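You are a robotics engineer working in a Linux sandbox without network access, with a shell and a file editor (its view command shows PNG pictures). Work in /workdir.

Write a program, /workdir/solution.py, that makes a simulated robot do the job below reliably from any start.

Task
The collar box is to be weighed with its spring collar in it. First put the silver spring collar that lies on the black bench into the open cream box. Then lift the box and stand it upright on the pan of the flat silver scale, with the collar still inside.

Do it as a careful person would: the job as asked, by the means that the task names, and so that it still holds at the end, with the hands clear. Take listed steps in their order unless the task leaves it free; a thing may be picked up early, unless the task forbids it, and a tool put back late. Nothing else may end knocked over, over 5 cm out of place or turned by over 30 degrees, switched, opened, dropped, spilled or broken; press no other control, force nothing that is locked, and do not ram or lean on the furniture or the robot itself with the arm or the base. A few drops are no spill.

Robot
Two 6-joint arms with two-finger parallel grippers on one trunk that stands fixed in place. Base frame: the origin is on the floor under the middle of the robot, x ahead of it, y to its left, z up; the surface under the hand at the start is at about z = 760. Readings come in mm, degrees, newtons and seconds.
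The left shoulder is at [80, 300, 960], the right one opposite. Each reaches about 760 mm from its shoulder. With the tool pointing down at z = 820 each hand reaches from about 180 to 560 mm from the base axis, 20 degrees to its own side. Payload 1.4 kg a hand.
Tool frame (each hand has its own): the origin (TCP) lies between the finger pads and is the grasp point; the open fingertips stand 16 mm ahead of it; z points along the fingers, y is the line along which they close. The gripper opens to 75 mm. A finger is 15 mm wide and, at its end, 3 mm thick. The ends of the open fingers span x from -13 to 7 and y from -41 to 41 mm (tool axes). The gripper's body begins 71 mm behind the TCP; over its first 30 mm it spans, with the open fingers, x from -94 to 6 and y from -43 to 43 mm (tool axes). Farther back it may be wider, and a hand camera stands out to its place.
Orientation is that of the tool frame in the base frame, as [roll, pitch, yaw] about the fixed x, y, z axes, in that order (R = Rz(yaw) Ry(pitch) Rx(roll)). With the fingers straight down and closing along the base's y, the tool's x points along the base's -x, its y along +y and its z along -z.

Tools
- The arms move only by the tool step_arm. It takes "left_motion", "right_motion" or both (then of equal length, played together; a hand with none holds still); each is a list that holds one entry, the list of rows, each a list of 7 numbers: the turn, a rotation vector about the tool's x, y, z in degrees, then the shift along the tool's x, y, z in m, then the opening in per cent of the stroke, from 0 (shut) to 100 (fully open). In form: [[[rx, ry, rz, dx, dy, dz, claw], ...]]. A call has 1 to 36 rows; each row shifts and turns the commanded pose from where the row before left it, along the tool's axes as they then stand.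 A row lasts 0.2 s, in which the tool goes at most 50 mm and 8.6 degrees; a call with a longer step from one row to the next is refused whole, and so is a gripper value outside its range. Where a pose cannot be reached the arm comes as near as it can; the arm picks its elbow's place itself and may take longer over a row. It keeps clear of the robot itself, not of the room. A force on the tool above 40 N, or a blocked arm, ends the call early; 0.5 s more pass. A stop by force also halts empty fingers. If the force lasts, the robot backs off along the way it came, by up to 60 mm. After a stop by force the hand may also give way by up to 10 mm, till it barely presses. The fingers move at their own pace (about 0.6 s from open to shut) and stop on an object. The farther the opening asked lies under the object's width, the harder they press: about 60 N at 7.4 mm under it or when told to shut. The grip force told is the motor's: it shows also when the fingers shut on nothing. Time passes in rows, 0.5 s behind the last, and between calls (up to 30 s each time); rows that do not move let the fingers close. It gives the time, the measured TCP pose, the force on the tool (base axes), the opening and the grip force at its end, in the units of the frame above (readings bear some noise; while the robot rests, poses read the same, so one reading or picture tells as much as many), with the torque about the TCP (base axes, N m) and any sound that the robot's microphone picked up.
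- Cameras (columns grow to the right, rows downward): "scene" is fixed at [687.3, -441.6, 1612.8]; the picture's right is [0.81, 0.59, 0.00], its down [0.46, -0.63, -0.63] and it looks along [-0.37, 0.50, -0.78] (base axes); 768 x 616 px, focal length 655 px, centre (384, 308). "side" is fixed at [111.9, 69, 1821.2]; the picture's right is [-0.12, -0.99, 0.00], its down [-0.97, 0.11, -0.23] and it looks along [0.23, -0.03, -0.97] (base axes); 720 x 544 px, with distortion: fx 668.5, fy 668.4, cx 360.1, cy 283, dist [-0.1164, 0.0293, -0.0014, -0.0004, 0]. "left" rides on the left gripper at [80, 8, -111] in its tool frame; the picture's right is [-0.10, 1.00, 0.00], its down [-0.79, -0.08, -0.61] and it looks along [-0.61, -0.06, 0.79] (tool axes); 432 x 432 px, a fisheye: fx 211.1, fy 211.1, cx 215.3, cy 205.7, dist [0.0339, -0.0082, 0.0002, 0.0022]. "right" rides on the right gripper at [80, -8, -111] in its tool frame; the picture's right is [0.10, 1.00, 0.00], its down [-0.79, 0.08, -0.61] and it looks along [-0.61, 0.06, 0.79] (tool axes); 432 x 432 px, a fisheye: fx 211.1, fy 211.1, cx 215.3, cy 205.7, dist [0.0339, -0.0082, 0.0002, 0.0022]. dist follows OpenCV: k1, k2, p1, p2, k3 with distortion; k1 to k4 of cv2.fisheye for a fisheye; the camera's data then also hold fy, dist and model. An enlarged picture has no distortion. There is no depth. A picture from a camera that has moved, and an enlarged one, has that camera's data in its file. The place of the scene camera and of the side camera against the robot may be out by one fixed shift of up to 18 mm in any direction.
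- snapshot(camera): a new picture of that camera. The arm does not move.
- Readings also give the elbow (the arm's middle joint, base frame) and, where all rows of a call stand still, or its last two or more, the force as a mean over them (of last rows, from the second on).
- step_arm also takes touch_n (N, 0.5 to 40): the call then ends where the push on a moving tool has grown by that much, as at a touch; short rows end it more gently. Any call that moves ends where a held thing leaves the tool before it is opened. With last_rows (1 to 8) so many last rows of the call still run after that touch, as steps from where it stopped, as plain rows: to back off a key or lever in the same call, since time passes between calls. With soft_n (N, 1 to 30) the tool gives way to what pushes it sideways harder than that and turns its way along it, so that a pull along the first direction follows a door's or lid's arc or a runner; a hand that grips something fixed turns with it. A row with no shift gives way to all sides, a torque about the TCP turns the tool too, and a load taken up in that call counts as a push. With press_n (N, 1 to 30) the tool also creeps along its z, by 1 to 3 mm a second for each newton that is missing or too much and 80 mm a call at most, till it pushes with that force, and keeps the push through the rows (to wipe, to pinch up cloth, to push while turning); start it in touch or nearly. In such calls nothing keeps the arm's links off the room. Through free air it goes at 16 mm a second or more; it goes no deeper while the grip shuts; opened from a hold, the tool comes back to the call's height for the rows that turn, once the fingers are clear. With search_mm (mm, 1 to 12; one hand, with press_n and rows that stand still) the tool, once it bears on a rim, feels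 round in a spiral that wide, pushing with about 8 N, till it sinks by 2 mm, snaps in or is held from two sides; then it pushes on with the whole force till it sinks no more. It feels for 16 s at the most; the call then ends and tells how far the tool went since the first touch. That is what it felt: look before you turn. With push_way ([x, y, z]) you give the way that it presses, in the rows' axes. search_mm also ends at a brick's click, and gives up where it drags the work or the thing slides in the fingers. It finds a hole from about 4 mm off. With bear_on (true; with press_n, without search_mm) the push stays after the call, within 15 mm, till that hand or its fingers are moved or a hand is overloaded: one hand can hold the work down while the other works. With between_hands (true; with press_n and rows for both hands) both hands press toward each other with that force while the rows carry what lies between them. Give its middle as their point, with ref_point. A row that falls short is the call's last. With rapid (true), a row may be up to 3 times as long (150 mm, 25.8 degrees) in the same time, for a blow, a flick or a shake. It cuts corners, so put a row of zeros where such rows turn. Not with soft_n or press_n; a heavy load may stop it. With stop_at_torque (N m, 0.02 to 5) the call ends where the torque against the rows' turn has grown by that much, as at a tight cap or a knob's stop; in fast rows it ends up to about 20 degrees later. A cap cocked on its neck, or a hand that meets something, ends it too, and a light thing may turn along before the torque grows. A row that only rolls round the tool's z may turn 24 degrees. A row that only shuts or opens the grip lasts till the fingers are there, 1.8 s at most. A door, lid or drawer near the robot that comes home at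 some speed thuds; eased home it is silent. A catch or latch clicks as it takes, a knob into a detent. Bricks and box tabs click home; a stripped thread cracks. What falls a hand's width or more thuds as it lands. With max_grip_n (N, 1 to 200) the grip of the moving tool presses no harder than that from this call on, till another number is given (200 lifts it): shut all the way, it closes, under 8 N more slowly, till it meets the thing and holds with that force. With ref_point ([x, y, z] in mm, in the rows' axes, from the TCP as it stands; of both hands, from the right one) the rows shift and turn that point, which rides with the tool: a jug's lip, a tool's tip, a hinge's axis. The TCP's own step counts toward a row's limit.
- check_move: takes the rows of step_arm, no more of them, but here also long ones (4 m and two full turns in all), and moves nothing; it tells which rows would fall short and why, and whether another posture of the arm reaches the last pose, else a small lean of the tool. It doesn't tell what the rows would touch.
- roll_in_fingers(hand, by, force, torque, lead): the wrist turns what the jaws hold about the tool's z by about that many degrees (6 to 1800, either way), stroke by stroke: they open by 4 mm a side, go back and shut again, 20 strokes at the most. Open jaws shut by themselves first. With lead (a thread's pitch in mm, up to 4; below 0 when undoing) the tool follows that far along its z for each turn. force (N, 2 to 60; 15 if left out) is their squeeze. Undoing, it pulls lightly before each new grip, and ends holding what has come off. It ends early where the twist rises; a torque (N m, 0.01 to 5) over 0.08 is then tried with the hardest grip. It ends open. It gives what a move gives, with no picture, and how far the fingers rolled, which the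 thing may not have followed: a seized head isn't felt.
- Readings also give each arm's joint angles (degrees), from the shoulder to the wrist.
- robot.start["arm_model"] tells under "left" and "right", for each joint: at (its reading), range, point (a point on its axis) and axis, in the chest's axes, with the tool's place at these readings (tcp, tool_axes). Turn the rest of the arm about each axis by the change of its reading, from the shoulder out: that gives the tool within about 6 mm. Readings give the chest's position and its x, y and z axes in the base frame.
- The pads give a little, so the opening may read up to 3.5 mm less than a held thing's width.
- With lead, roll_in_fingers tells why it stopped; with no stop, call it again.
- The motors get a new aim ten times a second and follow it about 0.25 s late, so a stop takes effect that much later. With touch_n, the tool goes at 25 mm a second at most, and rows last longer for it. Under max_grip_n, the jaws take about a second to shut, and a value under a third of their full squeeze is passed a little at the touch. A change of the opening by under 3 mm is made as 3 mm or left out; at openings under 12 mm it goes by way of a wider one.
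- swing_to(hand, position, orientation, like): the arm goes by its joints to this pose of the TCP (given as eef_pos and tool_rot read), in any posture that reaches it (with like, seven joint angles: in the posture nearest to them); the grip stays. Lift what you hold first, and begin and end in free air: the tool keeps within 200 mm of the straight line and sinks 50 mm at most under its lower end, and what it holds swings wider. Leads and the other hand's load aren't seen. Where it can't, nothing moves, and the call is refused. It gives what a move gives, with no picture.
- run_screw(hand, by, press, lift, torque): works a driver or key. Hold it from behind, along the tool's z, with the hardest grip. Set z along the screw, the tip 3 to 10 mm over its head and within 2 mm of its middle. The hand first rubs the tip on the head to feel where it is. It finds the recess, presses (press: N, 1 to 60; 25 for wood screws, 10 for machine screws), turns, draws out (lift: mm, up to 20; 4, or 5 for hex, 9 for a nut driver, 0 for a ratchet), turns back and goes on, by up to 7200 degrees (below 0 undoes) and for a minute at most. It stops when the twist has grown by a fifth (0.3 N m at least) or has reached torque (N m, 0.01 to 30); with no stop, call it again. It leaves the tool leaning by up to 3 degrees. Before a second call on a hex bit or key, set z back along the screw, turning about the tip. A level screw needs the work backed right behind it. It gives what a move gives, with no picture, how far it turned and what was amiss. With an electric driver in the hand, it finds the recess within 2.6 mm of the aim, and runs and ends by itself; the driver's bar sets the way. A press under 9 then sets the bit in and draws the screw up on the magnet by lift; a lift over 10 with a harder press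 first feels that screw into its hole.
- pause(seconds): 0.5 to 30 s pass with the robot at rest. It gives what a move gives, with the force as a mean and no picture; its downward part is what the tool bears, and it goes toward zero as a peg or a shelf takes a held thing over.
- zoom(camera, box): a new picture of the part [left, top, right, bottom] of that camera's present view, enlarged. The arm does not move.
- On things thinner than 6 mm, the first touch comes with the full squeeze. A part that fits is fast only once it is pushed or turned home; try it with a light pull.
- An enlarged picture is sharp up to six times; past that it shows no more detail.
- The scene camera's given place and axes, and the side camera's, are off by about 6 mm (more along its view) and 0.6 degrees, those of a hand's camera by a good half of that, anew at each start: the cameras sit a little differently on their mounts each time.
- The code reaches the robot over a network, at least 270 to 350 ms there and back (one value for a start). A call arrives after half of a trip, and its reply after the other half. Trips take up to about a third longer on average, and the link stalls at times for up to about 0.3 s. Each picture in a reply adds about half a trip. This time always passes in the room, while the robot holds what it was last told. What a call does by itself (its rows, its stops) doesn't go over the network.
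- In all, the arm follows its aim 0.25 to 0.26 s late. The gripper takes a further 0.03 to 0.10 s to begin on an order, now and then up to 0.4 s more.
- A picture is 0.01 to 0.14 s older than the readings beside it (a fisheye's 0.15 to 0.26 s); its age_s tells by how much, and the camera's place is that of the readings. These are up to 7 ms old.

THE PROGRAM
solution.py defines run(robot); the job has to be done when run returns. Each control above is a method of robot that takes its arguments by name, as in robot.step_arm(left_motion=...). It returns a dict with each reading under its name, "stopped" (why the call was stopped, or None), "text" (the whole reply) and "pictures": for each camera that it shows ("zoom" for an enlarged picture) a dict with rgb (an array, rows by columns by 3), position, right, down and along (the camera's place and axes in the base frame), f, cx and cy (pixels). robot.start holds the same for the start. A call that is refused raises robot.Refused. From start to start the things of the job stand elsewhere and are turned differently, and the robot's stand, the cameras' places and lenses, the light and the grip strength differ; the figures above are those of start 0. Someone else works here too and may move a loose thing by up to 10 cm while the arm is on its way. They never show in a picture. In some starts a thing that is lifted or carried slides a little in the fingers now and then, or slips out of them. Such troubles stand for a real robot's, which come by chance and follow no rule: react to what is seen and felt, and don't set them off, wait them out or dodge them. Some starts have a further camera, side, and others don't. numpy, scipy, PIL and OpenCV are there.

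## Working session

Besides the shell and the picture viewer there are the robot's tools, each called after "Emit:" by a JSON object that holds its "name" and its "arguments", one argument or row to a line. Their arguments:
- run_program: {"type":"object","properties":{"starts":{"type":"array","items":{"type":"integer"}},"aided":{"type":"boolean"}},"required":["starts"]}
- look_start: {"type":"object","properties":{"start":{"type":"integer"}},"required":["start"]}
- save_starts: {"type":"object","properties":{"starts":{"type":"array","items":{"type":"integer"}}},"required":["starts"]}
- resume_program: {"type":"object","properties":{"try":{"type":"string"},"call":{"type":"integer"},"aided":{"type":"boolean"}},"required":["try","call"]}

Start 0 reads:
clock: 0.0
left_eef_pos: [397.9, 300.1, 885.1]
left_tool_rot: [-179.5, 0.2, -180.0]
left_force: [0.0, 0.1, 0.1]
left_wrist_torque: [0.0, -0.02, -0.01]
left_width: 75.0
left_gripper_force: 0.0
left_joint angles: [-0.3, 26.8, 0.0, 93.1, 59.9, 89.5, -0.3]
left_elbow: [199.0, 301.0, 1196.1]
right_eef_pos: [397.4, -302.0, 884.4]
right_tool_rot: [-179.5, 0.1, -179.8]
right_force: [0.5, 1.1, 0.5]
right_wrist_torque: [-0.01, -0.01, 0.04]
right_width: 75.0
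right_gripper_force: 0.0
right_joint angles: [0.0, 26.8, 0.0, 93.3, 59.8, 90.5, -0.3]
right_elbow: [199.0, -299.9, 1196.0]
chest position: [0.2, -0.1, 960.0]
chest axes: [[1.0, 0.0, 0.0], [0.0, 1.0, 0.0], [0.0, 0.0, 1.0]]
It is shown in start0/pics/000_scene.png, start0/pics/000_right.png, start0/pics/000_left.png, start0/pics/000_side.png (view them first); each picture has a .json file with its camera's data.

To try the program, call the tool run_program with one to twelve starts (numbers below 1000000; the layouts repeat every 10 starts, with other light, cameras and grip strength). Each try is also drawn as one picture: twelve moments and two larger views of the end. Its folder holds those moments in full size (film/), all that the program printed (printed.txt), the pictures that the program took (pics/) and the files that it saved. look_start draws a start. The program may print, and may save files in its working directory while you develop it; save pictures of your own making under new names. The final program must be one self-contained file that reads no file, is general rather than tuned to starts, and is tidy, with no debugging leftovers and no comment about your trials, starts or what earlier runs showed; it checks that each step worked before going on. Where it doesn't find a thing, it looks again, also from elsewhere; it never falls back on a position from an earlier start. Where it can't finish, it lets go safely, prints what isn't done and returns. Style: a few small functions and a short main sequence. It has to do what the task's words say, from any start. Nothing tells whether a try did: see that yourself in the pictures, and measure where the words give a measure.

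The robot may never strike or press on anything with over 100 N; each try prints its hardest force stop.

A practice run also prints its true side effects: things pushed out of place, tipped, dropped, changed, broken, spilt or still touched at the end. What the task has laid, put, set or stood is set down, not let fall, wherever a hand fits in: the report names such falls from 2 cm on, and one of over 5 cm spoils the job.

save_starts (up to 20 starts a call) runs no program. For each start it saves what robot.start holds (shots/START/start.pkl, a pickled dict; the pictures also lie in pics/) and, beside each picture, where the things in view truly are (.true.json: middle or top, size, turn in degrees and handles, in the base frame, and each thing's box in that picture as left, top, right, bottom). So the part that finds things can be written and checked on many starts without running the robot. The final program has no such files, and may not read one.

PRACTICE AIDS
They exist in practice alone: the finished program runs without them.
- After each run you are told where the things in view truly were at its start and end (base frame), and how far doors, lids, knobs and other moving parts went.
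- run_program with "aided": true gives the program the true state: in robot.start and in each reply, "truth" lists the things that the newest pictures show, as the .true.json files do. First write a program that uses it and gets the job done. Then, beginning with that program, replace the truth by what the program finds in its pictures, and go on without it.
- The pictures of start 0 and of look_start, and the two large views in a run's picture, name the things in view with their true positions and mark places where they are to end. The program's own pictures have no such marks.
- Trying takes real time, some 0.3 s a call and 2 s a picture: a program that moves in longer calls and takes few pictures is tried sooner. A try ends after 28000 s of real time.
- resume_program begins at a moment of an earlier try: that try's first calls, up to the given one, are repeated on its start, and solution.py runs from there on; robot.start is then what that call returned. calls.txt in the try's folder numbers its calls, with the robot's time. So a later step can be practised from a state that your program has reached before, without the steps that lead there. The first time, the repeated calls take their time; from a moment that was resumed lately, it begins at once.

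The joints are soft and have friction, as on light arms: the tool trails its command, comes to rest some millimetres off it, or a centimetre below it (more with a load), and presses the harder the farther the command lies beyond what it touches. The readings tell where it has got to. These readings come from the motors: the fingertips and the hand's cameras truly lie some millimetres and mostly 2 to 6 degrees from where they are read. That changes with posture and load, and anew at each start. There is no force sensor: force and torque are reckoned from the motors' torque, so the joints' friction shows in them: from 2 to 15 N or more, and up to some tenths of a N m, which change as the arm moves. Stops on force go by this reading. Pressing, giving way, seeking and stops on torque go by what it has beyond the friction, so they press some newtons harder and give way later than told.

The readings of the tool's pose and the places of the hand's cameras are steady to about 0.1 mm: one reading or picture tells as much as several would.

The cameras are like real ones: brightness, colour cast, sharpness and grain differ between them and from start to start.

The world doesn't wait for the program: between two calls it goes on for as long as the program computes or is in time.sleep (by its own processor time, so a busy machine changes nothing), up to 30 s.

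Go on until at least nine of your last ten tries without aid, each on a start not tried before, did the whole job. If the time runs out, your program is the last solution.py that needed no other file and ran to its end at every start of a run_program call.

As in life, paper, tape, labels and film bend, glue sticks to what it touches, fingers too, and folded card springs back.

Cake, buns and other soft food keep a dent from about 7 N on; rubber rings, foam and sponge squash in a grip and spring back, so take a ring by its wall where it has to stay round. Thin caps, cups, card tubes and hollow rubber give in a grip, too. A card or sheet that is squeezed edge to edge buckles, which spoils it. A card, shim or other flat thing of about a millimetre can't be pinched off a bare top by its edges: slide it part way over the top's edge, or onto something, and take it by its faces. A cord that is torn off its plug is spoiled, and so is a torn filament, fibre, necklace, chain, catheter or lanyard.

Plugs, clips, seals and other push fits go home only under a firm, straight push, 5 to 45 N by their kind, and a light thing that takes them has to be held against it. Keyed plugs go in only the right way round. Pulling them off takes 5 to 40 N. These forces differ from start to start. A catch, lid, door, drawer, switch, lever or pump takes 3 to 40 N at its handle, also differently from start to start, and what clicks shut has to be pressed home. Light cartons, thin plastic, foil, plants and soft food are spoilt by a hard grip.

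```bash
cd /workdir; ls -laR . | head -50; cat start0/pics/*.json; nproc; python3 -c "import cv2,scipy,numpy;print(cv2.__version__,scipy.__version__,numpy.__version__)"; pip list 2>/dev/null
```

```text
.:
total 16
drwxr-xr-x  4 agent agent 4096 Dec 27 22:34 .
drwxr-xr-x 22 root  root  4096 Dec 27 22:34 ..
drwxr-xr-x  2 agent agent 4096 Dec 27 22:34 pics
drwxr-xr-x  3 agent agent 4096 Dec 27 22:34 start0

./pics:
total 8
drwxr-xr-x 2 agent agent 4096 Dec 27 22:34 .
drwxr-xr-x 4 agent agent 4096 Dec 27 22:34 ..

./start0:
total 12
drwxr-xr-x 3 agent agent 4096 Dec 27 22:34 .
drwxr-xr-x 4 agent agent 4096 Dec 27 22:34 ..
drwxr-xr-x 2 agent agent 4096 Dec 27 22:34 pics

./start0/pics:
total 1900
drwxr-xr-x 2 agent agent   4096 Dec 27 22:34 .
drwxr-xr-x 3 agent agent   4096 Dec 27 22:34 ..
-rw-r--r-- 1 agent agent    270 Jan  1  1970 000_left.json
-rw-r--r-- 1 agent agent 266971 Jan  1  1970 000_left.png
-rw-r--r-- 1 agent agent    272 Jan  1  1970 000_right.json
-rw-r--r-- 1 agent agent 267905 Jan  1  1970 000_right.png
-rw-r--r-- 1 agent agent    196 Jan  1  1970 000_scene.json
-rw-r--r-- 1 agent agent 829489 Jan  1  1970 000_scene.png
-rw-r--r-- 1 agent agent    275 Jan  1  1970 000_side.json
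-rw-r--r-- 1 agent agent 548328 Jan  1  1970 000_side.png
{"position": [316.8, 309.3, 995.2], "right": [0.0974, 0.9952, -0.0097], "down": [0.7849, -0.0708, 0.6156], "along": [0.612, -0.0675, -0.788], "f": 211.1, "cx": 215.3, "cy": 205.7, "fy": 211.1, "dist": [0.0339, -0.0082, 0.0002, 0.0022], "model": "fisheye", "age_s": 0.23}{"position": [316.7, -308.6, 995.2], "right": [-0.1024, 0.9947, -0.0091], "down": [0.7854, 0.0864, 0.613], "along": [0.6106, 0.0556, -0.7901], "f": 211.1, "cx": 215.3, "cy": 205.7, "fy": 211.1, "dist": [0.0339, -0.0082, 0.0002, 0.0022], "model": "fisheye", "age_s": 0.217}{"position": [687.3, -441.6, 1612.8], "right": [0.8053, 0.5928, 0.0], "down": [0.4625, -0.6283, -0.6255], "along": [-0.3708, 0.5038, -0.7802], "f": 655.3, "cx": 384.0, "cy": 308.0, "age_s": 0.136}{"position": [111.9, 69.0, 1821.2], "right": [-0.117, -0.9931, 0.0], "down": [-0.9662, 0.1139, -0.2312], "along": [0.2296, -0.0271, -0.9729], "f": 668.5, "cx": 360.1, "cy": 283.0, "fy": 668.4, "dist": [-0.1164, 0.0293, -0.0014, -0.0004, 0], "model": "radial", "age_s": 0.106}2
4.12.0 1.16.1 2.3.5
```

View /workdir/start0/pics/000_scene.png

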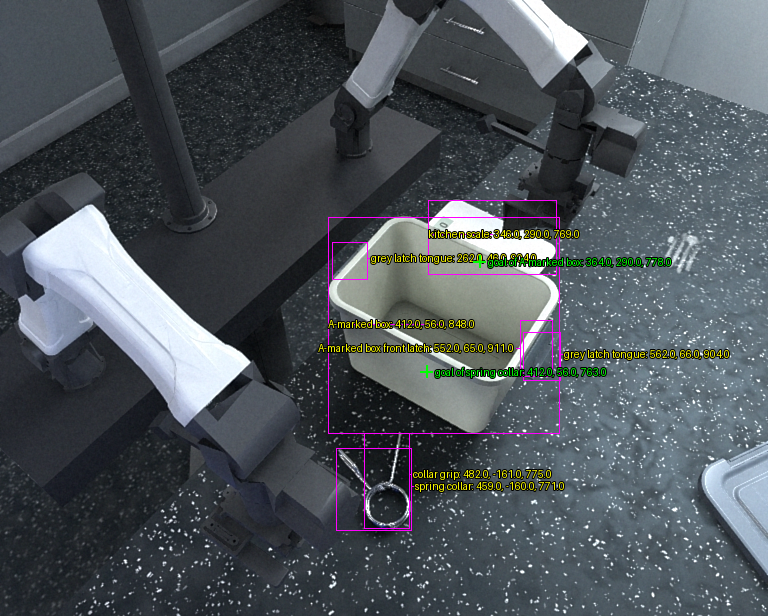

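View /workdir/start0/pics/000_side.png

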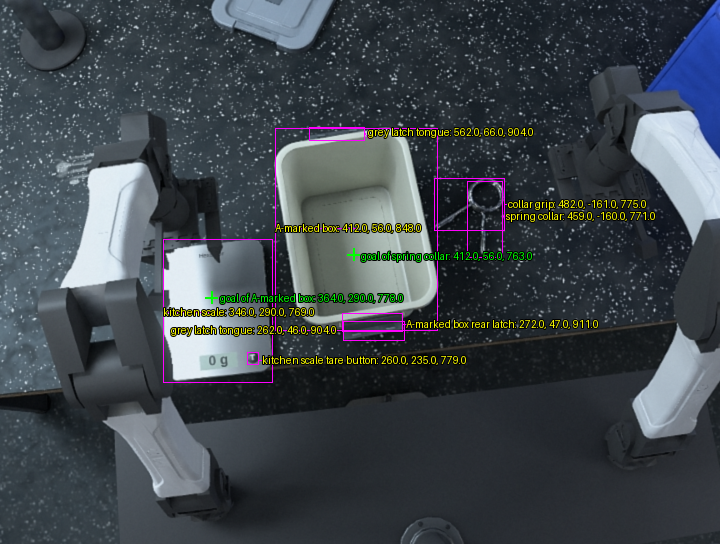

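View /workdir/start0/pics/000_left.png

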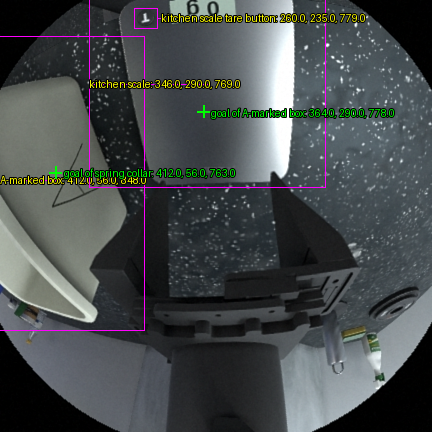

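View /workdir/start0/pics/000_right.png

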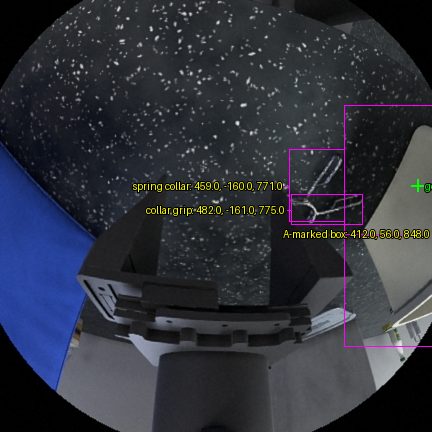

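Emit:
{"name": "save_starts", "arguments": {
  "starts": [0,1,2,3,4,5,6,7,8,9,10,11,12,13,14,15,16,17,18,19]
}}

```text
shots/0: start.pkl, pics/000_scene.true.json, pics/000_right.true.json, pics/000_left.true.json, pics/000_side.true.json
shots/1: start.pkl, pics/000_scene.true.json, pics/000_right.true.json, pics/000_left.true.json, pics/000_side.true.json
shots/2: start.pkl, pics/000_scene.true.json, pics/000_right.true.json, pics/000_left.true.json, pics/000_side.true.json
shots/3: start.pkl, pics/000_scene.true.json, pics/000_right.true.json, pics/000_left.true.json, pics/000_side.true.json
shots/4: start.pkl, pics/000_scene.true.json, pics/000_right.true.json, pics/000_left.true.json, pics/000_side.true.json
shots/5: start.pkl, pics/000_scene.true.json, pics/000_right.true.json, pics/000_left.true.json, pics/000_side.true.json
shots/6: start.pkl, pics/000_scene.true.json, pics/000_right.true.json, pics/000_left.true.json, pics/000_side.true.json
shots/7: start.pkl, pics/000_scene.true.json, pics/000_right.true.json, pics/000_left.true.json, pics/000_side.true.json
shots/8: start.pkl, pics/000_scene.true.json, pics/000_right.true.json, pics/000_left.true.json, pics/000_side.true.json
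shots/9: start.pkl, pics/000_scene.true.json, pics/000_right.true.json, pics/000_left.true.json, pics/000_side.true.json
shots/10: start.pkl, pics/000_scene.true.json, pics/000_right.true.json, pics/000_left.true.json, pics/000_side.true.json
shots/11: start.pkl, pics/000_scene.true.json, pics/000_right.true.json, pics/000_left.true.json, pics/000_side.true.json
shots/12: start.pkl, pics/000_scene.true.json, pics/000_right.true.json, pics/000_left.true.json, pics/000_side.true.json
shots/13: start.pkl, pics/000_scene.true.json, pics/000_right.true.json, pics/000_left.true.json, pics/000_side.true.json
shots/14: start.pkl, pics/000_scene.true.json, pics/000_right.true.json, pics/000_left.true.json, pics/000_side.true.json
shots/15: start.pkl, pics/000_scene.true.json, pics/000_right.true.json, pics/000_left.true.json, pics/000_side.true.json
shots/16: start.pkl, pics/000_scene.true.json, pics/000_right.true.json, pics/000_left.true.json, pics/000_side.true.json
shots/17: start.pkl, pics/000_scene.true.json, pics/000_right.true.json, pics/000_left.true.json, pics/000_side.true.json
shots/18: start.pkl, pics/000_scene.true.json, pics/000_right.true.json, pics/000_left.true.json, pics/000_side.true.json
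shots/19: start.pkl, pics/000_scene.true.json, pics/000_right.true.json, pics/000_left.true.json, pics/000_side.true.json
```

```bash
cd /workdir; ls shots/0 shots/0/pics; cat shots/0/pics/000_scene.true.json; echo; python3 -c "
import pickle,pprint
s=pickle.load(open('shots/0/start.pkl','rb'))
for k,v in s.items():
    if k=='pictures':
        for c,p in v.items(): print(c,{a:(b if a!='rgb' else b.shape) for a,b in p.items()})
    else: print(k, repr(v))
"
```

```text
shots/0:
pics
start.pkl

shots/0/pics:
000_left.json
000_left.png
000_left.true.json
000_right.json
000_right.png
000_right.true.json
000_scene.json
000_scene.png
000_scene.true.json
000_side.json
000_side.png
000_side.true.json
{"time_s": 0.0, "things": [{"name": "spring collar", "centre": [459.0, -160.0, 771.0], "size": [126.0, 78.0, 23.0], "yaw": 142.0, "tilt": 0, "foot_top_z": [759.0, 783.0], "box": [336, 448, 411, 530]}, {"name": "A-marked box", "top": [412.0, 56.0, 763.0], "size": [217.0, 142.0], "yaw": -176.0}, {"name": "A-marked box", "centre": [412.0, 56.0, 848.0], "size": [283.0, 196.0, 177.0], "yaw": -176.0, "tilt": 0, "foot_top_z": [760.0, 937.0], "box": [328, 217, 559, 433]}, {"name": "kitchen scale pan", "top": [364.0, 290.0, 778.0], "size": [146.0, 140.0], "yaw": -90.0}, {"name": "kitchen scale", "centre": [346.0, 290.0, 769.0], "size": [170.0, 220.0, 18.0], "yaw": -90.0, "tilt": 0, "foot_top_z": [760.0, 778.0], "box": [428, 200, 556, 274]}, {"name": "kitchen scale tare button", "centre": [260.0, 235.0, 779.0], "handles": [[260.0, 235.0, 781.0]], "moves": "slides", "axis": [0.0, 0.0, -1.0], "now": -0.0, "shut_open": [0.0, 2.0]}, {"name": "collar grip", "centre": [482.0, -161.0, 775.0], "handles": [[450.0, -96.0, 771.0]], "moves": "turns", "axis": [0.0, 0.0, 1.0], "pivot": [487.0, -172.0,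 774.0], "now": -0.0, "shut_open": [0.0, 40.0], "box": [364, 433, 409, 528]}, {"name": "A-marked box front latch", "centre": [552.0, 65.0, 911.0], "handles": [[551.0, 65.0, 901.0]], "moves": "turns", "axis": [-0.06, 1.0, 0.0], "pivot": [550.0, 65.0, 922.0], "now": 165.0, "shut_open": [0.0, 165.0], "box": [520, 320, 552, 376]}, {"name": "A-marked box rear latch", "centre": [272.0, 47.0, 911.0], "handles": [[273.0, 47.0, 901.0]], "moves": "turns", "axis": [0.06, -1.0, 0.0], "pivot": [274.0, 47.0, 922.0], "now": 165.0, "shut_open": [0.0, 165.0]}, {"name": "grey latch tongue", "centre": [562.0, 66.0, 904.0], "moves": "turns", "axis": [-0.06, 1.0, 0.0], "pivot": [556.0, 65.0, 902.0], "now": 0.0, "shut_open": [0.0, 20.0], "box": [523, 332, 560, 380]}, {"name": "grey latch tongue", "centre": [262.0, 46.0, 904.0], "moves": "turns", "axis": [0.06, -1.0, 0.0], "pivot": [268.0, 47.0, 902.0], "now": 0.0, "shut_open": [0.0, 20.0], "box": [332, 242, 367, 279]}]}
stopped None
text 'clock: 0.0\nleft_eef_pos: [397.9, 300.1, 885.1]\nleft_tool_rot: [-179.5, 0.2, -180.0]\nleft_force: [0.0, 0.1, 0.1]\nleft_wrist_torque: [0.0, -0.02, -0.01]\nleft_width: 75.0\nleft_gripper_force: 0.0\nleft_joint angles: [-0.3, 26.8, 0.0, 93.1, 59.9, 89.5, -0.3]\nleft_elbow: [199.0, 301.0, 1196.1]\nright_eef_pos: [397.4, -302.0, 884.4]\nright_tool_rot: [-179.5, 0.1, -179.8]\nright_force: [0.5, 1.1, 0.5]\nright_wrist_torque: [-0.01, -0.01, 0.04]\nright_width: 75.0\nright_gripper_force: 0.0\nright_joint angles: [0.0, 26.8, 0.0, 93.3, 59.8, 90.5, -0.3]\nright_elbow: [199.0, -299.9, 1196.0]\nchest position: [0.2, -0.1, 960.0]\nchest axes: [[1.0, 0.0, 0.0], [0.0, 1.0, 0.0], [0.0, 0.0, 1.0]]'
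clock 0.0
left_eef_pos [397.9, 300.1, 885.1]
left_tool_rot [-179.5, 0.2, -180.0]
left_force [0.0, 0.1, 0.1]
left_wrist_torque [0.0, -0.02, -0.01]
left_width 75.0
left_gripper_force 0.0
left_joint angles [-0.3, 26.8, 0.0, 93.1, 59.9, 89.5, -0.3]
left_elbow [199.0, 301.0, 1196.1]
right_eef_pos [397.4, -302.0, 884.4]
right_tool_rot [-179.5, 0.1, -179.8]
right_force [0.5, 1.1, 0.5]
right_wrist_torque [-0.01, -0.01, 0.04]
right_width 75.0
right_gripper_force 0.0
right_joint angles [0.0, 26.8, 0.0, 93.3, 59.8, 90.5, -0.3]
right_elbow [199.0, -299.9, 1196.0]
chest position [0.2, -0.1, 960.0]
chest axes [[1.0, 0.0, 0.0], [0.0, 1.0, 0.0], [0.0, 0.0, 1.0]]
scene {'position': array([ 687.3, -441.6, 1612.8]), 'right': array([0.8053, 0.5928, 0.    ]), 'down': array([ 0.4625, -0.6283, -0.6255]), 'along': array([-0.3708,  0.5038, -0.7802]), 'f': 655.3, 'cx': 384.0, 'cy': 308.0, 'age_s': 0.136, 'rgb': (616, 768, 3)}
right {'position': array([ 316.7, -308.6,  995.2]), 'right': array([-0.1024,  0.9947, -0.0091]), 'down': array([0.7854, 0.0864, 0.613 ]), 'along': array([ 0.6106,  0.0556, -0.7901]), 'f': 211.1, 'cx': 215.3, 'cy': 205.7, 'fy': 211.1, 'dist': array([ 0.0339, -0.0082,  0.0002,  0.0022]), 'model': 'fisheye', 'age_s': 0.217, 'rgb': (432, 432, 3)}
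left {'position': array([316.8, 309.3, 995.2]), 'right': array([ 0.0974,  0.9952, -0.0097]), 'down': array([ 0.7849, -0.0708,  0.6156]), 'along': array([ 0.612 , -0.0675, -0.788 ]), 'f': 211.1, 'cx': 215.3, 'cy': 205.7, 'fy': 211.1, 'dist': array([ 0.0339, -0.0082,  0.0002,  0.0022]), 'model': 'fisheye', 'age_s': 0.23, 'rgb': (432, 432, 3)}
side {'position': array([ 111.9,   69. , 1821.2]), 'right': array([-0.117 , -0.9931,  0.    ]), 'down': array([-0.9662,  0.1139, -0.2312]), 'along': array([ 0.2296, -0.0271, -0.9729]), 'f': 668.5, 'cx': 360.1, 'cy': 283.0, 'fy': 668.4, 'dist': array([-0.1164,  0.0293, -0.0014, -0.0004,  0.    ]), 'model': 'radial', 'age_s': 0.106, 'rgb': (544, 720, 3)}
arm_model {'left': {'at': [-0.25, 26.78, 0.0, 93.14, 59.92, 89.46, -0.29], 'range': [[-148.0, 173.0], [-88.0, 118.0], [0.0, 0.0], [2.0, 175.0], [-88.0, 88.0], [2.0, 178.0], [-118.0, 118.0]], 'point': [[60.0, 300.0, -40.9], [80.0, 300.1, 0.0], [80.0, 300.1, 0.0], [199.0, 300.6, 235.7], [441.2, 301.7, 165.5], [480.9, 301.9, 91.6], [441.5, 301.4, 56.2]], 'axis': [[0.0, 0.0, -1.0], [-0.0044, 1.0, 0.0], [0.0, 0.0, 0.0], [-0.0044, 1.0, 0.0], [-0.0044, 1.0, 0.0], [1.0, 0.0044, 0.0028], [-0.0028, 0.0095, 1.0]], 'slides': [False, False, False, False, False, False, False], 'tcp': [397.9, 300.1, -74.9], 'tool_axes': [[-1.0, 0.0007, -0.0028], [0.0007, 1.0, -0.0095], [0.0028, -0.0095, -1.0]]}, 'right': {'at': [-0.03, 26.79, 0.0, 93.3, 59.84, 90.47, -0.28], 'range': [[-148.0, 173.0], [-88.0, 118.0], [0.0, 0.0], [2.0, 175.0], [-88.0, 88.0], [2.0, 178.0], [-118.0, 118.0]], 'point': [[60.0, -300.0, -40.9], [80.0, -300.0, 0.0], [80.0, -300.0, 0.0], [199.0, -300.1, 235.7], [441.1, -300.2, 164.7], [480.7, -300.2, 90.8], [441.2, -300.5, 55.4]], 'axis': [[0.0, 0.0, 1.0], [0.0006, 1.0, 0.0], [0.0, 0.0, 0.0],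 [0.0006, 1.0, 0.0], [0.0006, 1.0, 0.0], [-1.0, 0.0006, -0.0013], [0.0013, -0.0083, -1.0]], 'slides': [False, False, False, False, False, False, False], 'tcp': [397.4, -301.8, -75.6], 'tool_axes': [[-1.0, -0.0042, -0.0013], [-0.0042, 1.0, -0.0083], [0.0013, -0.0083, -1.0]]}}
```

```bash
cd /workdir; cat > tab.py <<'E'
import pickle,json,glob,sys,os
for i in map(int,sys.argv[1:]):
    s=pickle.load(open(f'shots/{i}/start.pkl','rb'))
    T={}
    for f in glob.glob(f'shots/{i}/pics/*.true.json'):
        for t in json.load(open(f))['things']:
            T[t['name']+('_top' if 'top' in t else '')]=t
    print('==',i,list(s['pictures']),s['left_eef_pos'],s['right_eef_pos'],s['chest position'],s['pictures']['scene']['position'],s['pictures']['scene']['f'],s['pictures'].get('side',{}).get('position'))
    for k,t in T.items():
        if 'latch' in k: continue
        print('   ',k,t.get('centre',t.get('top')),t.get('size'),t.get('yaw'),t.get('foot_top_z',''),t.get('pivot',''),t.get('handles',''))
E
python3 tab.py $(seq 0 12)
```

```text
== 0 ['scene', 'right', 'left', 'side'] [397.9, 300.1, 885.1] [397.4, -302.0, 884.4] [0.2, -0.1, 960.0] [ 687.3 -441.6 1612.8] 655.3 [ 111.9   69.  1821.2]
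    spring collar [459.0, -160.0, 771.0] [126.0, 78.0, 23.0] 142.0 [759.0, 783.0]  
    A-marked box_top [412.0, 56.0, 763.0] [217.0, 142.0] -176.0   
    A-marked box [412.0, 56.0, 848.0] [283.0, 196.0, 177.0] -176.0 [760.0, 937.0]  
    kitchen scale pan_top [364.0, 290.0, 778.0] [146.0, 140.0] -90.0   
    kitchen scale [346.0, 290.0, 769.0] [170.0, 220.0, 18.0] -90.0 [760.0, 778.0]  
    kitchen scale tare button [260.0, 235.0, 779.0] None None   [[260.0, 235.0, 781.0]]
    collar grip [482.0, -161.0, 775.0] None None  [487.0, -172.0, 774.0] [[450.0, -96.0, 771.0]]
== 1 ['scene', 'right', 'left', 'side'] [393.5, 299.5, 890.8] [399.1, -303.0, 884.5] [0.0, 0.1, 960.1] [1113.4   -6.6 1621.5] 732.7 [1173.5 -483.4 1257.8]
    spring collar [652.0, -229.0, 771.0] [126.0, 78.0, 23.0] 157.0 [759.0, 783.0]  
    A-marked box_top [568.0, -27.0, 763.0] [217.0, 142.0] 11.0   
    A-marked box [568.0, -27.0, 848.0] [283.0, 196.0, 177.0] 11.0 [760.0, 937.0]  
    kitchen scale pan_top [548.0, 228.0, 778.0] [146.0, 140.0] -90.0   
    kitchen scale tare button [444.0, 173.0, 779.0] None None   [[444.0, 173.0, 781.0]]
    kitchen scale [530.0, 228.0, 769.0] [170.0, 220.0, 18.0] -90.0 [760.0, 778.0]  
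    collar grip [676.0, -223.0, 775.0] None None  [683.0, -233.0, 774.0] [[628.0, -169.0, 771.0]]
== 2 ['scene', 'right', 'left', 'side'] [397.0, 300.8, 885.7] [398.0, -298.0, 884.3] [0.2, -0.0, 960.0] [ 723.4  392.4 1682.1] 696.9 [1096.  -362.2 1298. ]
    spring collar [503.0, -215.0, 771.0] [126.0, 78.0, 23.0] 180.0 [759.0, 783.0]  
    A-marked box_top [476.0, 19.0, 763.0] [217.0, 142.0] 180.0   
    A-marked box [476.0, 19.0, 848.0] [283.0, 196.0, 177.0] 180.0 [760.0, 937.0]  
    kitchen scale pan_top [548.0, 255.0, 778.0] [146.0, 140.0] -90.0   
    kitchen scale tare button [444.0, 200.0, 779.0] None None   [[444.0, 200.0, 781.0]]
    kitchen scale [530.0, 255.0, 769.0] [170.0, 220.0, 18.0] -90.0 [760.0, 778.0]  
    collar grip [523.0, -201.0, 775.0] None None  [533.0, -207.0, 774.0] [[458.0, -170.0, 771.0]]
== 3 ['scene', 'right', 'left', 'side'] [399.3, 301.3, 884.8] [396.5, -297.3, 884.2] [0.0, 0.1, 960.1] [ 899.6 -221.5 1629.2] 630.3 [1246.3 -678.9 1456.9]
    spring collar [564.0, -164.0, 771.0] [126.0, 78.0, 23.0] -178.0 [759.0, 783.0]  
    A-marked box_top [457.0, 16.0, 763.0] [217.0, 142.0] 4.0   
    A-marked box [457.0, 16.0, 848.0] [283.0, 196.0, 177.0] 4.0 [760.0, 937.0]  
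    kitchen scale pan_top [485.0, 240.0, 778.0] [146.0, 140.0] -90.0   
    kitchen scale [467.0, 240.0, 769.0] [170.0, 220.0, 18.0] -90.0 [760.0, 778.0]  
    kitchen scale tare button [381.0, 185.0, 779.0] None None   [[381.0, 185.0, 781.0]]
    collar grip [583.0, -150.0, 775.0] None None  [593.0, -155.0, 774.0] [[517.0, -120.0, 771.0]]
== 4 ['scene', 'right', 'left', 'side'] [397.0, 296.8, 885.0] [397.5, -302.9, 884.2] [-0.0, 0.0, 960.1] [ 990.5 -218.4 1549.3] 733.6 [   3.3  758.7 1212.3]
    spring collar [367.0, -209.0, 771.0] [126.0, 78.0, 23.0] -94.0 [759.0, 783.0]  
    A-marked box_top [520.0, 93.0, 763.0] [217.0, 142.0] 0.0   
    A-marked box [520.0, 93.0, 848.0] [283.0, 196.0, 177.0] 0.0 [760.0, 937.0]  
    kitchen scale pan_top [498.0, 303.0, 778.0] [146.0, 140.0] -90.0   
    kitchen scale tare button [394.0, 248.0, 779.0] None None   [[394.0, 248.0, 781.0]]
    kitchen scale [480.0, 303.0, 769.0] [170.0, 220.0, 18.0] -90.0 [760.0, 778.0]  
    collar grip [354.0, -189.0, 775.0] None None  [361.0, -179.0, 774.0] [[318.0, -251.0, 771.0]]
== 5 ['scene', 'right', 'left', 'side'] [397.4, 301.1, 885.8] [397.2, -300.6, 884.9] [-0.0, 0.1, 960.0] [ 145.4 -924.4 2255.2] 846.2 [  34.9 -659.2 1180.7]
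    spring collar [585.0, -275.0, 771.0] [126.0, 78.0, 23.0] 73.0 [759.0, 783.0]  
    A-marked box_top [612.0, -34.0, 763.0] [217.0, 142.0] 12.0   
    A-marked box [612.0, -34.0, 848.0] [283.0, 196.0, 177.0] 12.0 [760.0, 937.0]  
    kitchen scale pan_top [579.0, 190.0, 778.0] [146.0, 140.0] -90.0   
    kitchen scale tare button [475.0, 135.0, 779.0] None None   [[475.0, 135.0, 781.0]]
    collar grip [592.0, -298.0, 775.0] None None  [584.0, -306.0, 774.0] [[641.0, -245.0, 771.0]]
    kitchen scale [561.0, 190.0, 769.0] [170.0, 220.0, 18.0] -90.0 [760.0, 778.0]  
== 6 ['scene', 'right', 'left', 'side'] [396.7, 297.7, 885.4] [398.2, -301.0, 884.4] [0.3, -0.1, 959.9] [1028.4 -186.1 1424.8] 695.4 [  86.    82.  1785.4]
    spring collar [344.0, -239.0, 771.0] [126.0, 78.0, 23.0] 162.0 [759.0, 783.0]  
    A-marked box_top [425.0, -21.0, 763.0] [217.0, 142.0] -173.0   
    A-marked box [425.0, -21.0, 848.0] [283.0, 196.0, 177.0] -173.0 [760.0, 937.0]  
    kitchen scale pan_top [498.0, 223.0, 778.0] [146.0, 140.0] -90.0   
    collar grip [367.0, -232.0, 775.0] None None  [375.0, -241.0, 774.0] [[315.0, -182.0, 771.0]]
    kitchen scale [480.0, 223.0, 769.0] [170.0, 220.0, 18.0] -90.0 [760.0, 778.0]  
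    kitchen scale tare button [394.0, 168.0, 779.0] None None   [[394.0, 168.0, 781.0]]
== 7 ['scene', 'right', 'left', 'side'] [399.1, 299.0, 884.9] [394.0, -302.5, 884.4] [-0.0, 0.0, 959.8] [ 948.3 -384.3 1689.8] 598.2 [ 995.6 1101.4 1340.9]
    spring collar [625.0, -284.0, 771.0] [126.0, 78.0, 23.0] -133.0 [759.0, 783.0]  
    A-marked box_top [539.0, 33.0, 763.0] [217.0, 142.0] -8.0   
    A-marked box [539.0, 33.0, 848.0] [283.0, 196.0, 177.0] -8.0 [760.0, 937.0]  
    kitchen scale pan_top [615.0, 290.0, 778.0] [146.0, 140.0] -90.0   
    kitchen scale tare button [511.0, 235.0, 779.0] None None   [[511.0, 235.0, 781.0]]
    kitchen scale [597.0, 290.0, 769.0] [170.0, 220.0, 18.0] -90.0 [760.0, 778.0]  
    collar grip [628.0, -260.0, 775.0] None None  [639.0, -256.0, 774.0] [[561.0, -287.0, 771.0]]
== 8 ['scene', 'right', 'left', 'side'] [398.2, 298.6, 886.1] [197.1, -618.4, 881.1] [0.1, -0.2, 959.9] [ 866.2 -560.1 1705.6] 685.9 [1123.9 -699.2 1189.7]
    spring collar [450.0, -442.0, 771.0] [126.0, 78.0, 23.0] -127.0 [759.0, 783.0]  
    A-marked box_top [422.0, -238.0, 763.0] [217.0, 142.0] -173.0   
    A-marked box [422.0, -238.0, 848.0] [283.0, 196.0, 177.0] -173.0 [760.0, 937.0]  
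    kitchen scale pan_top [448.0, -2.0, 778.0] [146.0, 140.0] -90.0   
    kitchen scale [430.0, -2.0, 769.0] [170.0, 220.0, 18.0] -90.0 [760.0, 778.0]  
    collar grip [451.0, -418.0, 775.0] None None  [462.0, -413.0, 774.0] [[387.0, -451.0, 771.0]]
    kitchen scale tare button [344.0, -57.0, 779.0] None None   [[344.0, -57.0, 781.0]]
== 9 ['scene', 'right', 'left', 'side'] [397.5, 297.5, 884.6] [397.1, -301.8, 884.4] [0.0, -0.1, 960.2] [1054.4 -198.2 1621.3] 722.4 [ 824.9  700.6 1204.3]
    spring collar [447.0, -321.0, 771.0] [126.0, 78.0, 23.0] -123.0 [759.0, 783.0]  
    A-marked box_top [661.0, -121.0, 763.0] [217.0, 142.0] 89.0   
    A-marked box [661.0, -121.0, 848.0] [283.0, 196.0, 177.0] 89.0 [760.0, 937.0]  
    kitchen scale pan_top [577.0, 190.0, 778.0] [146.0, 140.0] -90.0   
    collar grip [446.0, -297.0, 775.0] None None  [457.0, -292.0, 774.0] [[384.0, -334.0, 771.0]]
    kitchen scale tare button [473.0, 135.0, 779.0] None None   [[473.0, 135.0, 781.0]]
    kitchen scale [559.0, 190.0, 769.0] [170.0, 220.0, 18.0] -90.0 [760.0, 778.0]  
== 10 ['scene', 'right', 'left', 'side'] [398.1, 303.0, 885.4] [397.3, -302.8, 884.4] [-0.0, 0.0, 960.0] [-169.2 -723.3 1782. ] 846.2 [1216.2  713.7 1430.4]
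    spring collar [459.0, -160.0, 771.0] [126.0, 78.0, 23.0] 142.0 [759.0, 783.0]  
    A-marked box [412.0, 56.0, 848.0] [283.0, 196.0, 177.0] -176.0 [760.0, 937.0]  
    kitchen scale pan_top [364.0, 290.0, 778.0] [146.0, 140.0] -90.0   
    kitchen scale [346.0, 290.0, 769.0] [170.0, 220.0, 18.0] -90.0 [760.0, 778.0]  
    kitchen scale tare button [260.0, 235.0, 779.0] None None   [[260.0, 235.0, 781.0]]
    collar grip [482.0, -161.0, 775.0] None None  [487.0, -172.0, 774.0] [[450.0, -96.0, 771.0]]
== 11 ['scene', 'right', 'left', 'side'] [394.0, 298.3, 891.6] [398.6, -303.0, 884.4] [0.1, 0.1, 959.9] [1101.2 -174.9 1608.5] 656.8 [ 966.5  675.9 1269.1]
    spring collar [652.0, -229.0, 771.0] [126.0, 78.0, 23.0] 157.0 [759.0, 783.0]  
    A-marked box_top [568.0, -27.0, 763.0] [217.0, 142.0] 11.0   
    A-marked box [568.0, -27.0, 848.0] [283.0, 196.0, 177.0] 11.0 [760.0, 937.0]  
    kitchen scale pan_top [548.0, 228.0, 778.0] [146.0, 140.0] -90.0   
    kitchen scale tare button [444.0, 173.0, 779.0] None None   [[444.0, 173.0, 781.0]]
    kitchen scale [530.0, 228.0, 769.0] [170.0, 220.0, 18.0] -90.0 [760.0, 778.0]  
    collar grip [676.0, -223.0, 775.0] None None  [683.0, -233.0, 774.0] [[628.0, -169.0, 771.0]]
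== 12 ['scene', 'right', 'left', 'side'] [397.1, 302.5, 885.9] [397.8, -301.1, 884.1] [0.1, -0.2, 960.1] [1020.5 -516.4 1875.9] 846.2 [1162.8 -257.3 1255.2]
    spring collar [503.0, -215.0, 771.0] [126.0, 78.0, 23.0] 180.0 [759.0, 783.0]  
    A-marked box_top [476.0, 19.0, 763.0] [217.0, 142.0] 180.0   
    A-marked box [476.0, 19.0, 848.0] [283.0, 196.0, 177.0] 180.0 [760.0, 937.0]  
    kitchen scale pan_top [548.0, 255.0, 778.0] [146.0, 140.0] -90.0   
    kitchen scale tare button [444.0, 200.0, 779.0] None None   [[444.0, 200.0, 781.0]]
    kitchen scale [530.0, 255.0, 769.0] [170.0, 220.0, 18.0] -90.0 [760.0, 778.0]  
    collar grip [523.0, -201.0, 775.0] None None  [533.0, -207.0, 774.0] [[458.0, -170.0, 771.0]]
```

```bash
cd /workdir; mkdir -p v; cat > mont.py <<'E'
import cv2,numpy as np,sys
def mont(ims,cols,out,w=None):
    if w: ims=[cv2.resize(i,(w,int(i.shape[0]*w/i.shape[1])),interpolation=cv2.INTER_AREA if w<i.shape[1] else cv2.INTER_CUBIC) for i in ims]
    H=max(i.shape[0] for i in ims);W=max(i.shape[1] for i in ims)
    rows=(len(ims)+cols-1)//cols
    M=np.zeros((rows*H,cols*W,3),np.uint8)
    for k,i in enumerate(ims):
        if i.ndim==2:i=cv2.cvtColor(i,cv2.COLOR_GRAY2BGR)
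        M[k//cols*H:k//cols*H+i.shape[0],k%cols*W:k%cols*W+i.shape[1]]=i
    cv2.imwrite(out,M)
if __name__=='__main__':
    mont([cv2.imread(f) for f in sys.argv[4:]],int(sys.argv[2]),sys.argv[1],int(sys.argv[3]) or None)
E
python3 mont.py v/a.png 3 640 shots/{1,2,3,4,5,6}/pics/000_scene.png;python3 mont.py v/b.png 3 640 shots/{7,8,9,10,11,12}/pics/000_scene.png
```

```text
(no output)
```

View /workdir/v/a.png

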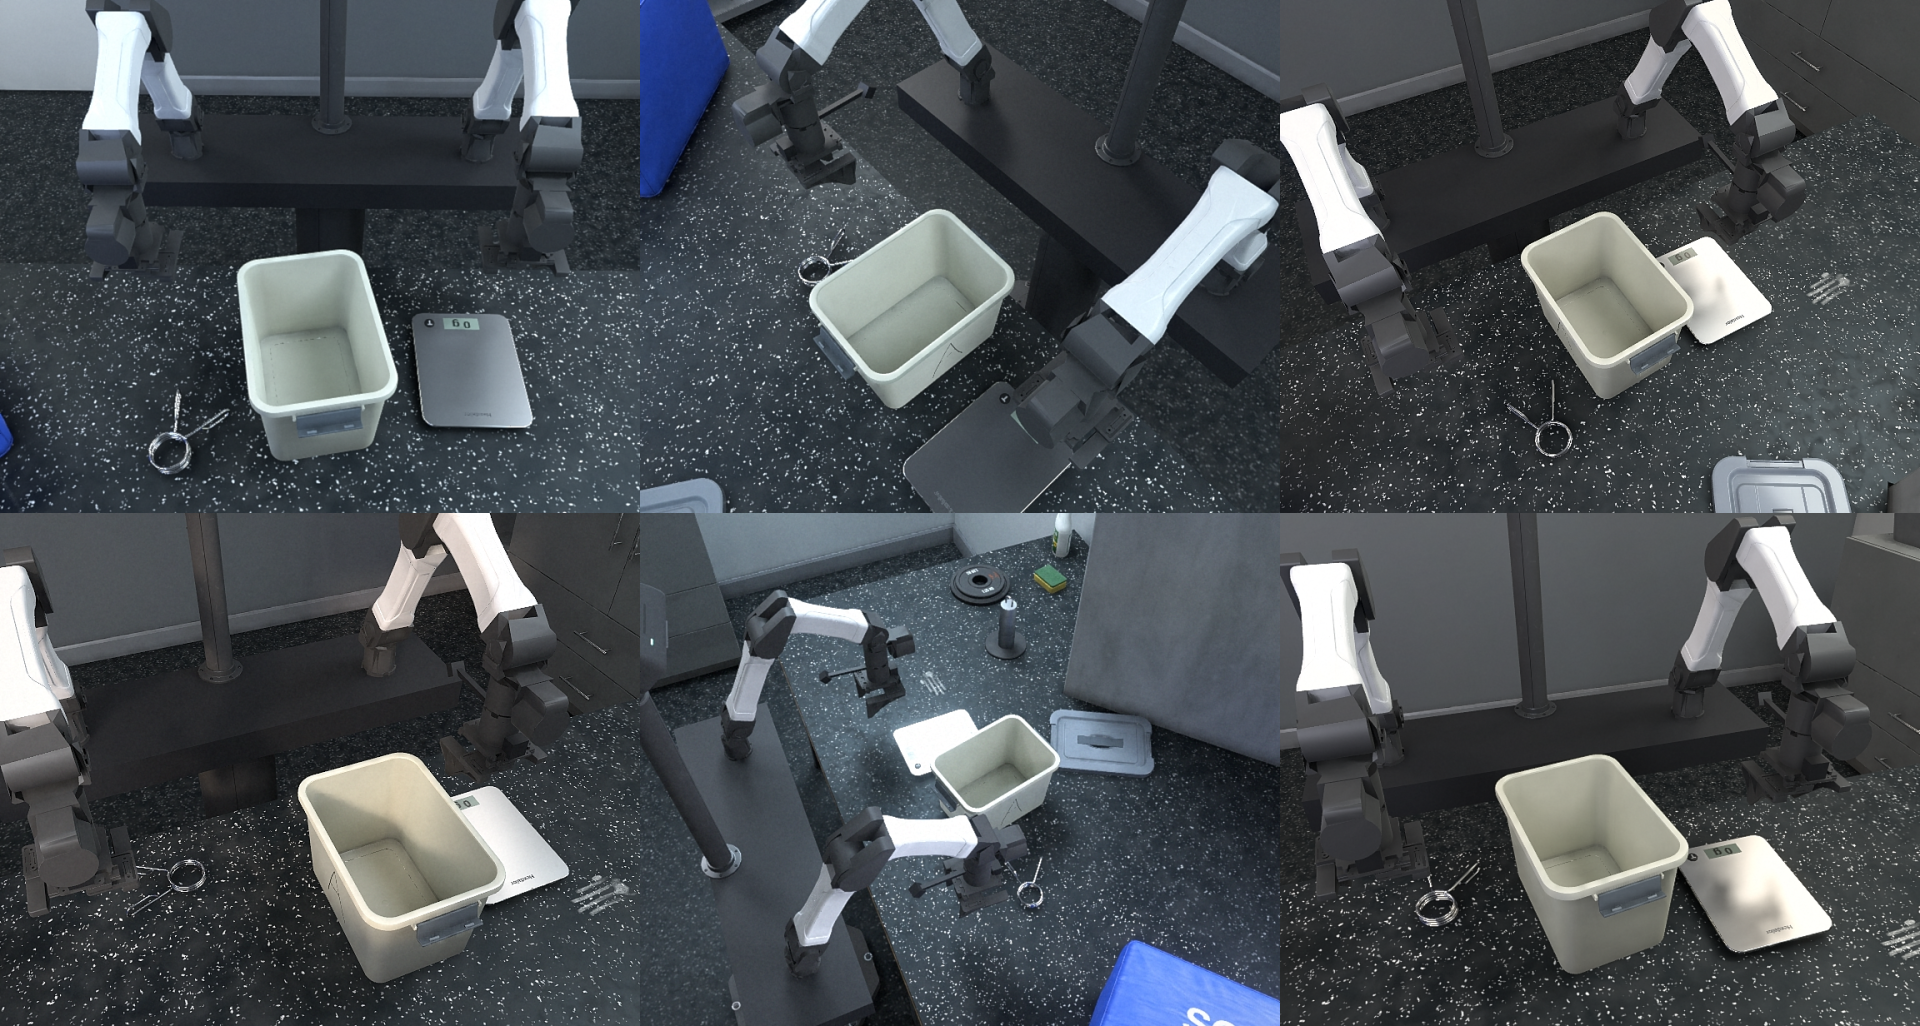

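View /workdir/v/b.png

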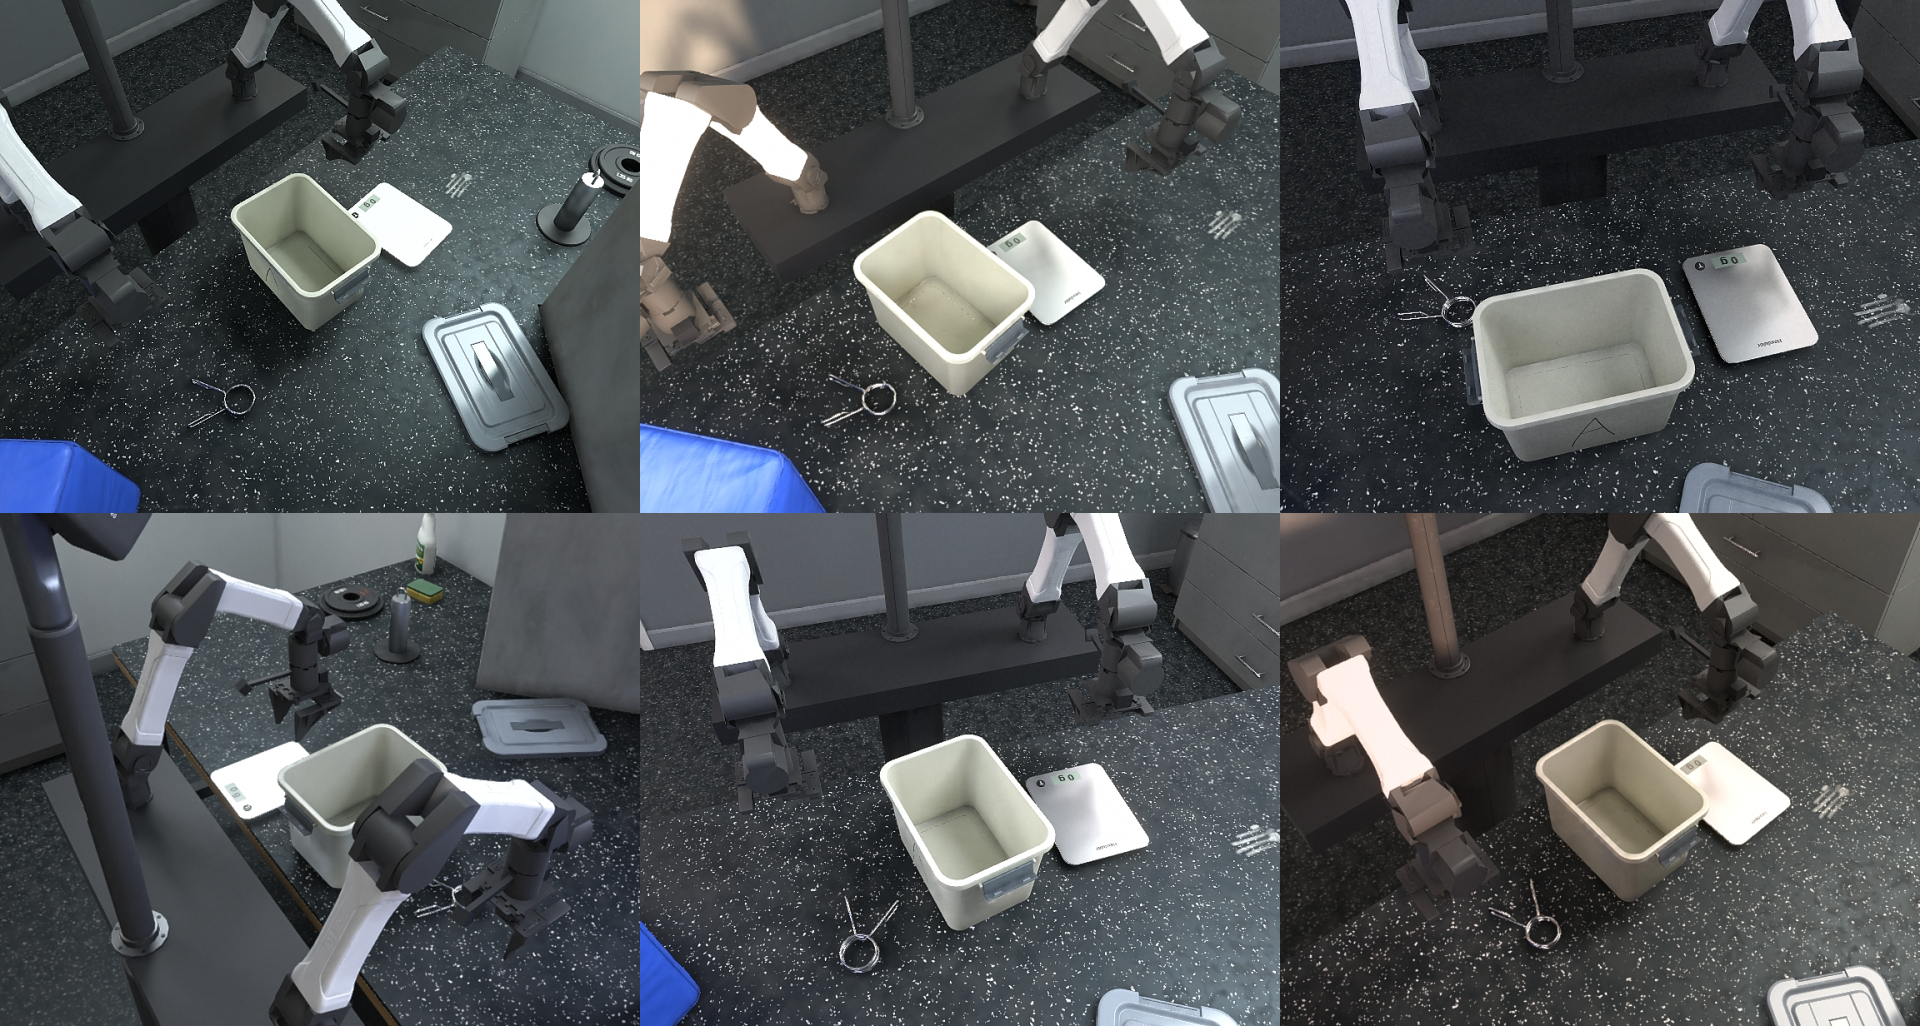

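```bash
cd /workdir; ls shots/*/pics/000_side.png | wc -l; python3 mont.py v/a.png 4 480 shots/{1,2,3,4,5,6,7,8,9,10,11,12}/pics/000_side.png;python3 mont.py v/b.png 4 432 shots/{1,4,5,6,8,9}/pics/000_{left,right}.png; python3 tab.py $(seq 13 19) | grep ==
```

```text
20
== 13 ['scene', 'right', 'left', 'side'] [399.1, 299.6, 885.2] [396.6, -297.2, 884.2] [-0.1, 0.0, 960.0] [ 959.5 -247.8 1565.5] 624.9 [ 996.9  512.8 1281.3]
== 14 ['scene', 'right', 'left', 'side'] [397.1, 303.1, 885.3] [397.4, -302.9, 884.4] [0.0, 0.1, 960.0] [ 989.7 -179.7 1566.8] 732.2 [-123.4 1053.1 1369.1]
== 15 ['scene', 'right', 'left', 'side'] [397.8, 303.1, 885.9] [397.5, -302.5, 884.5] [-0.0, 0.1, 959.8] [ 910.7  332.  1682.1] 836.3 [ -30.5 -606.4 1158.3]
== 16 ['scene', 'right', 'left', 'side'] [397.2, 300.0, 886.9] [398.1, -300.6, 885.4] [-0.2, 0.0, 960.2] [ 821.1  211.  1643.4] 669.4 [1028.  -375.6 1258.6]
== 17 ['scene', 'right', 'left', 'side'] [399.7, 303.3, 885.7] [393.8, -299.1, 884.2] [-0.3, -0.1, 960.0] [ 987.  -344.8 1684. ] 602.0 [1273.2 -892.  1408.9]
== 18 ['scene', 'right', 'left', 'side'] [398.2, 299.7, 885.8] [198.4, -620.1, 889.6] [-0.0, -0.0, 959.9] [1203.3 -670.6 1858. ] 846.2 [-801.3 -513.9 1333.2]
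== 19 ['scene', 'right', 'left', 'side'] [397.5, 299.8, 885.0] [397.1, -299.5, 884.6] [-0.1, 0.1, 960.0] [ 747.8 -645.3 1553.8] 695.5 [1212.5 -458.5 1146.6]
```

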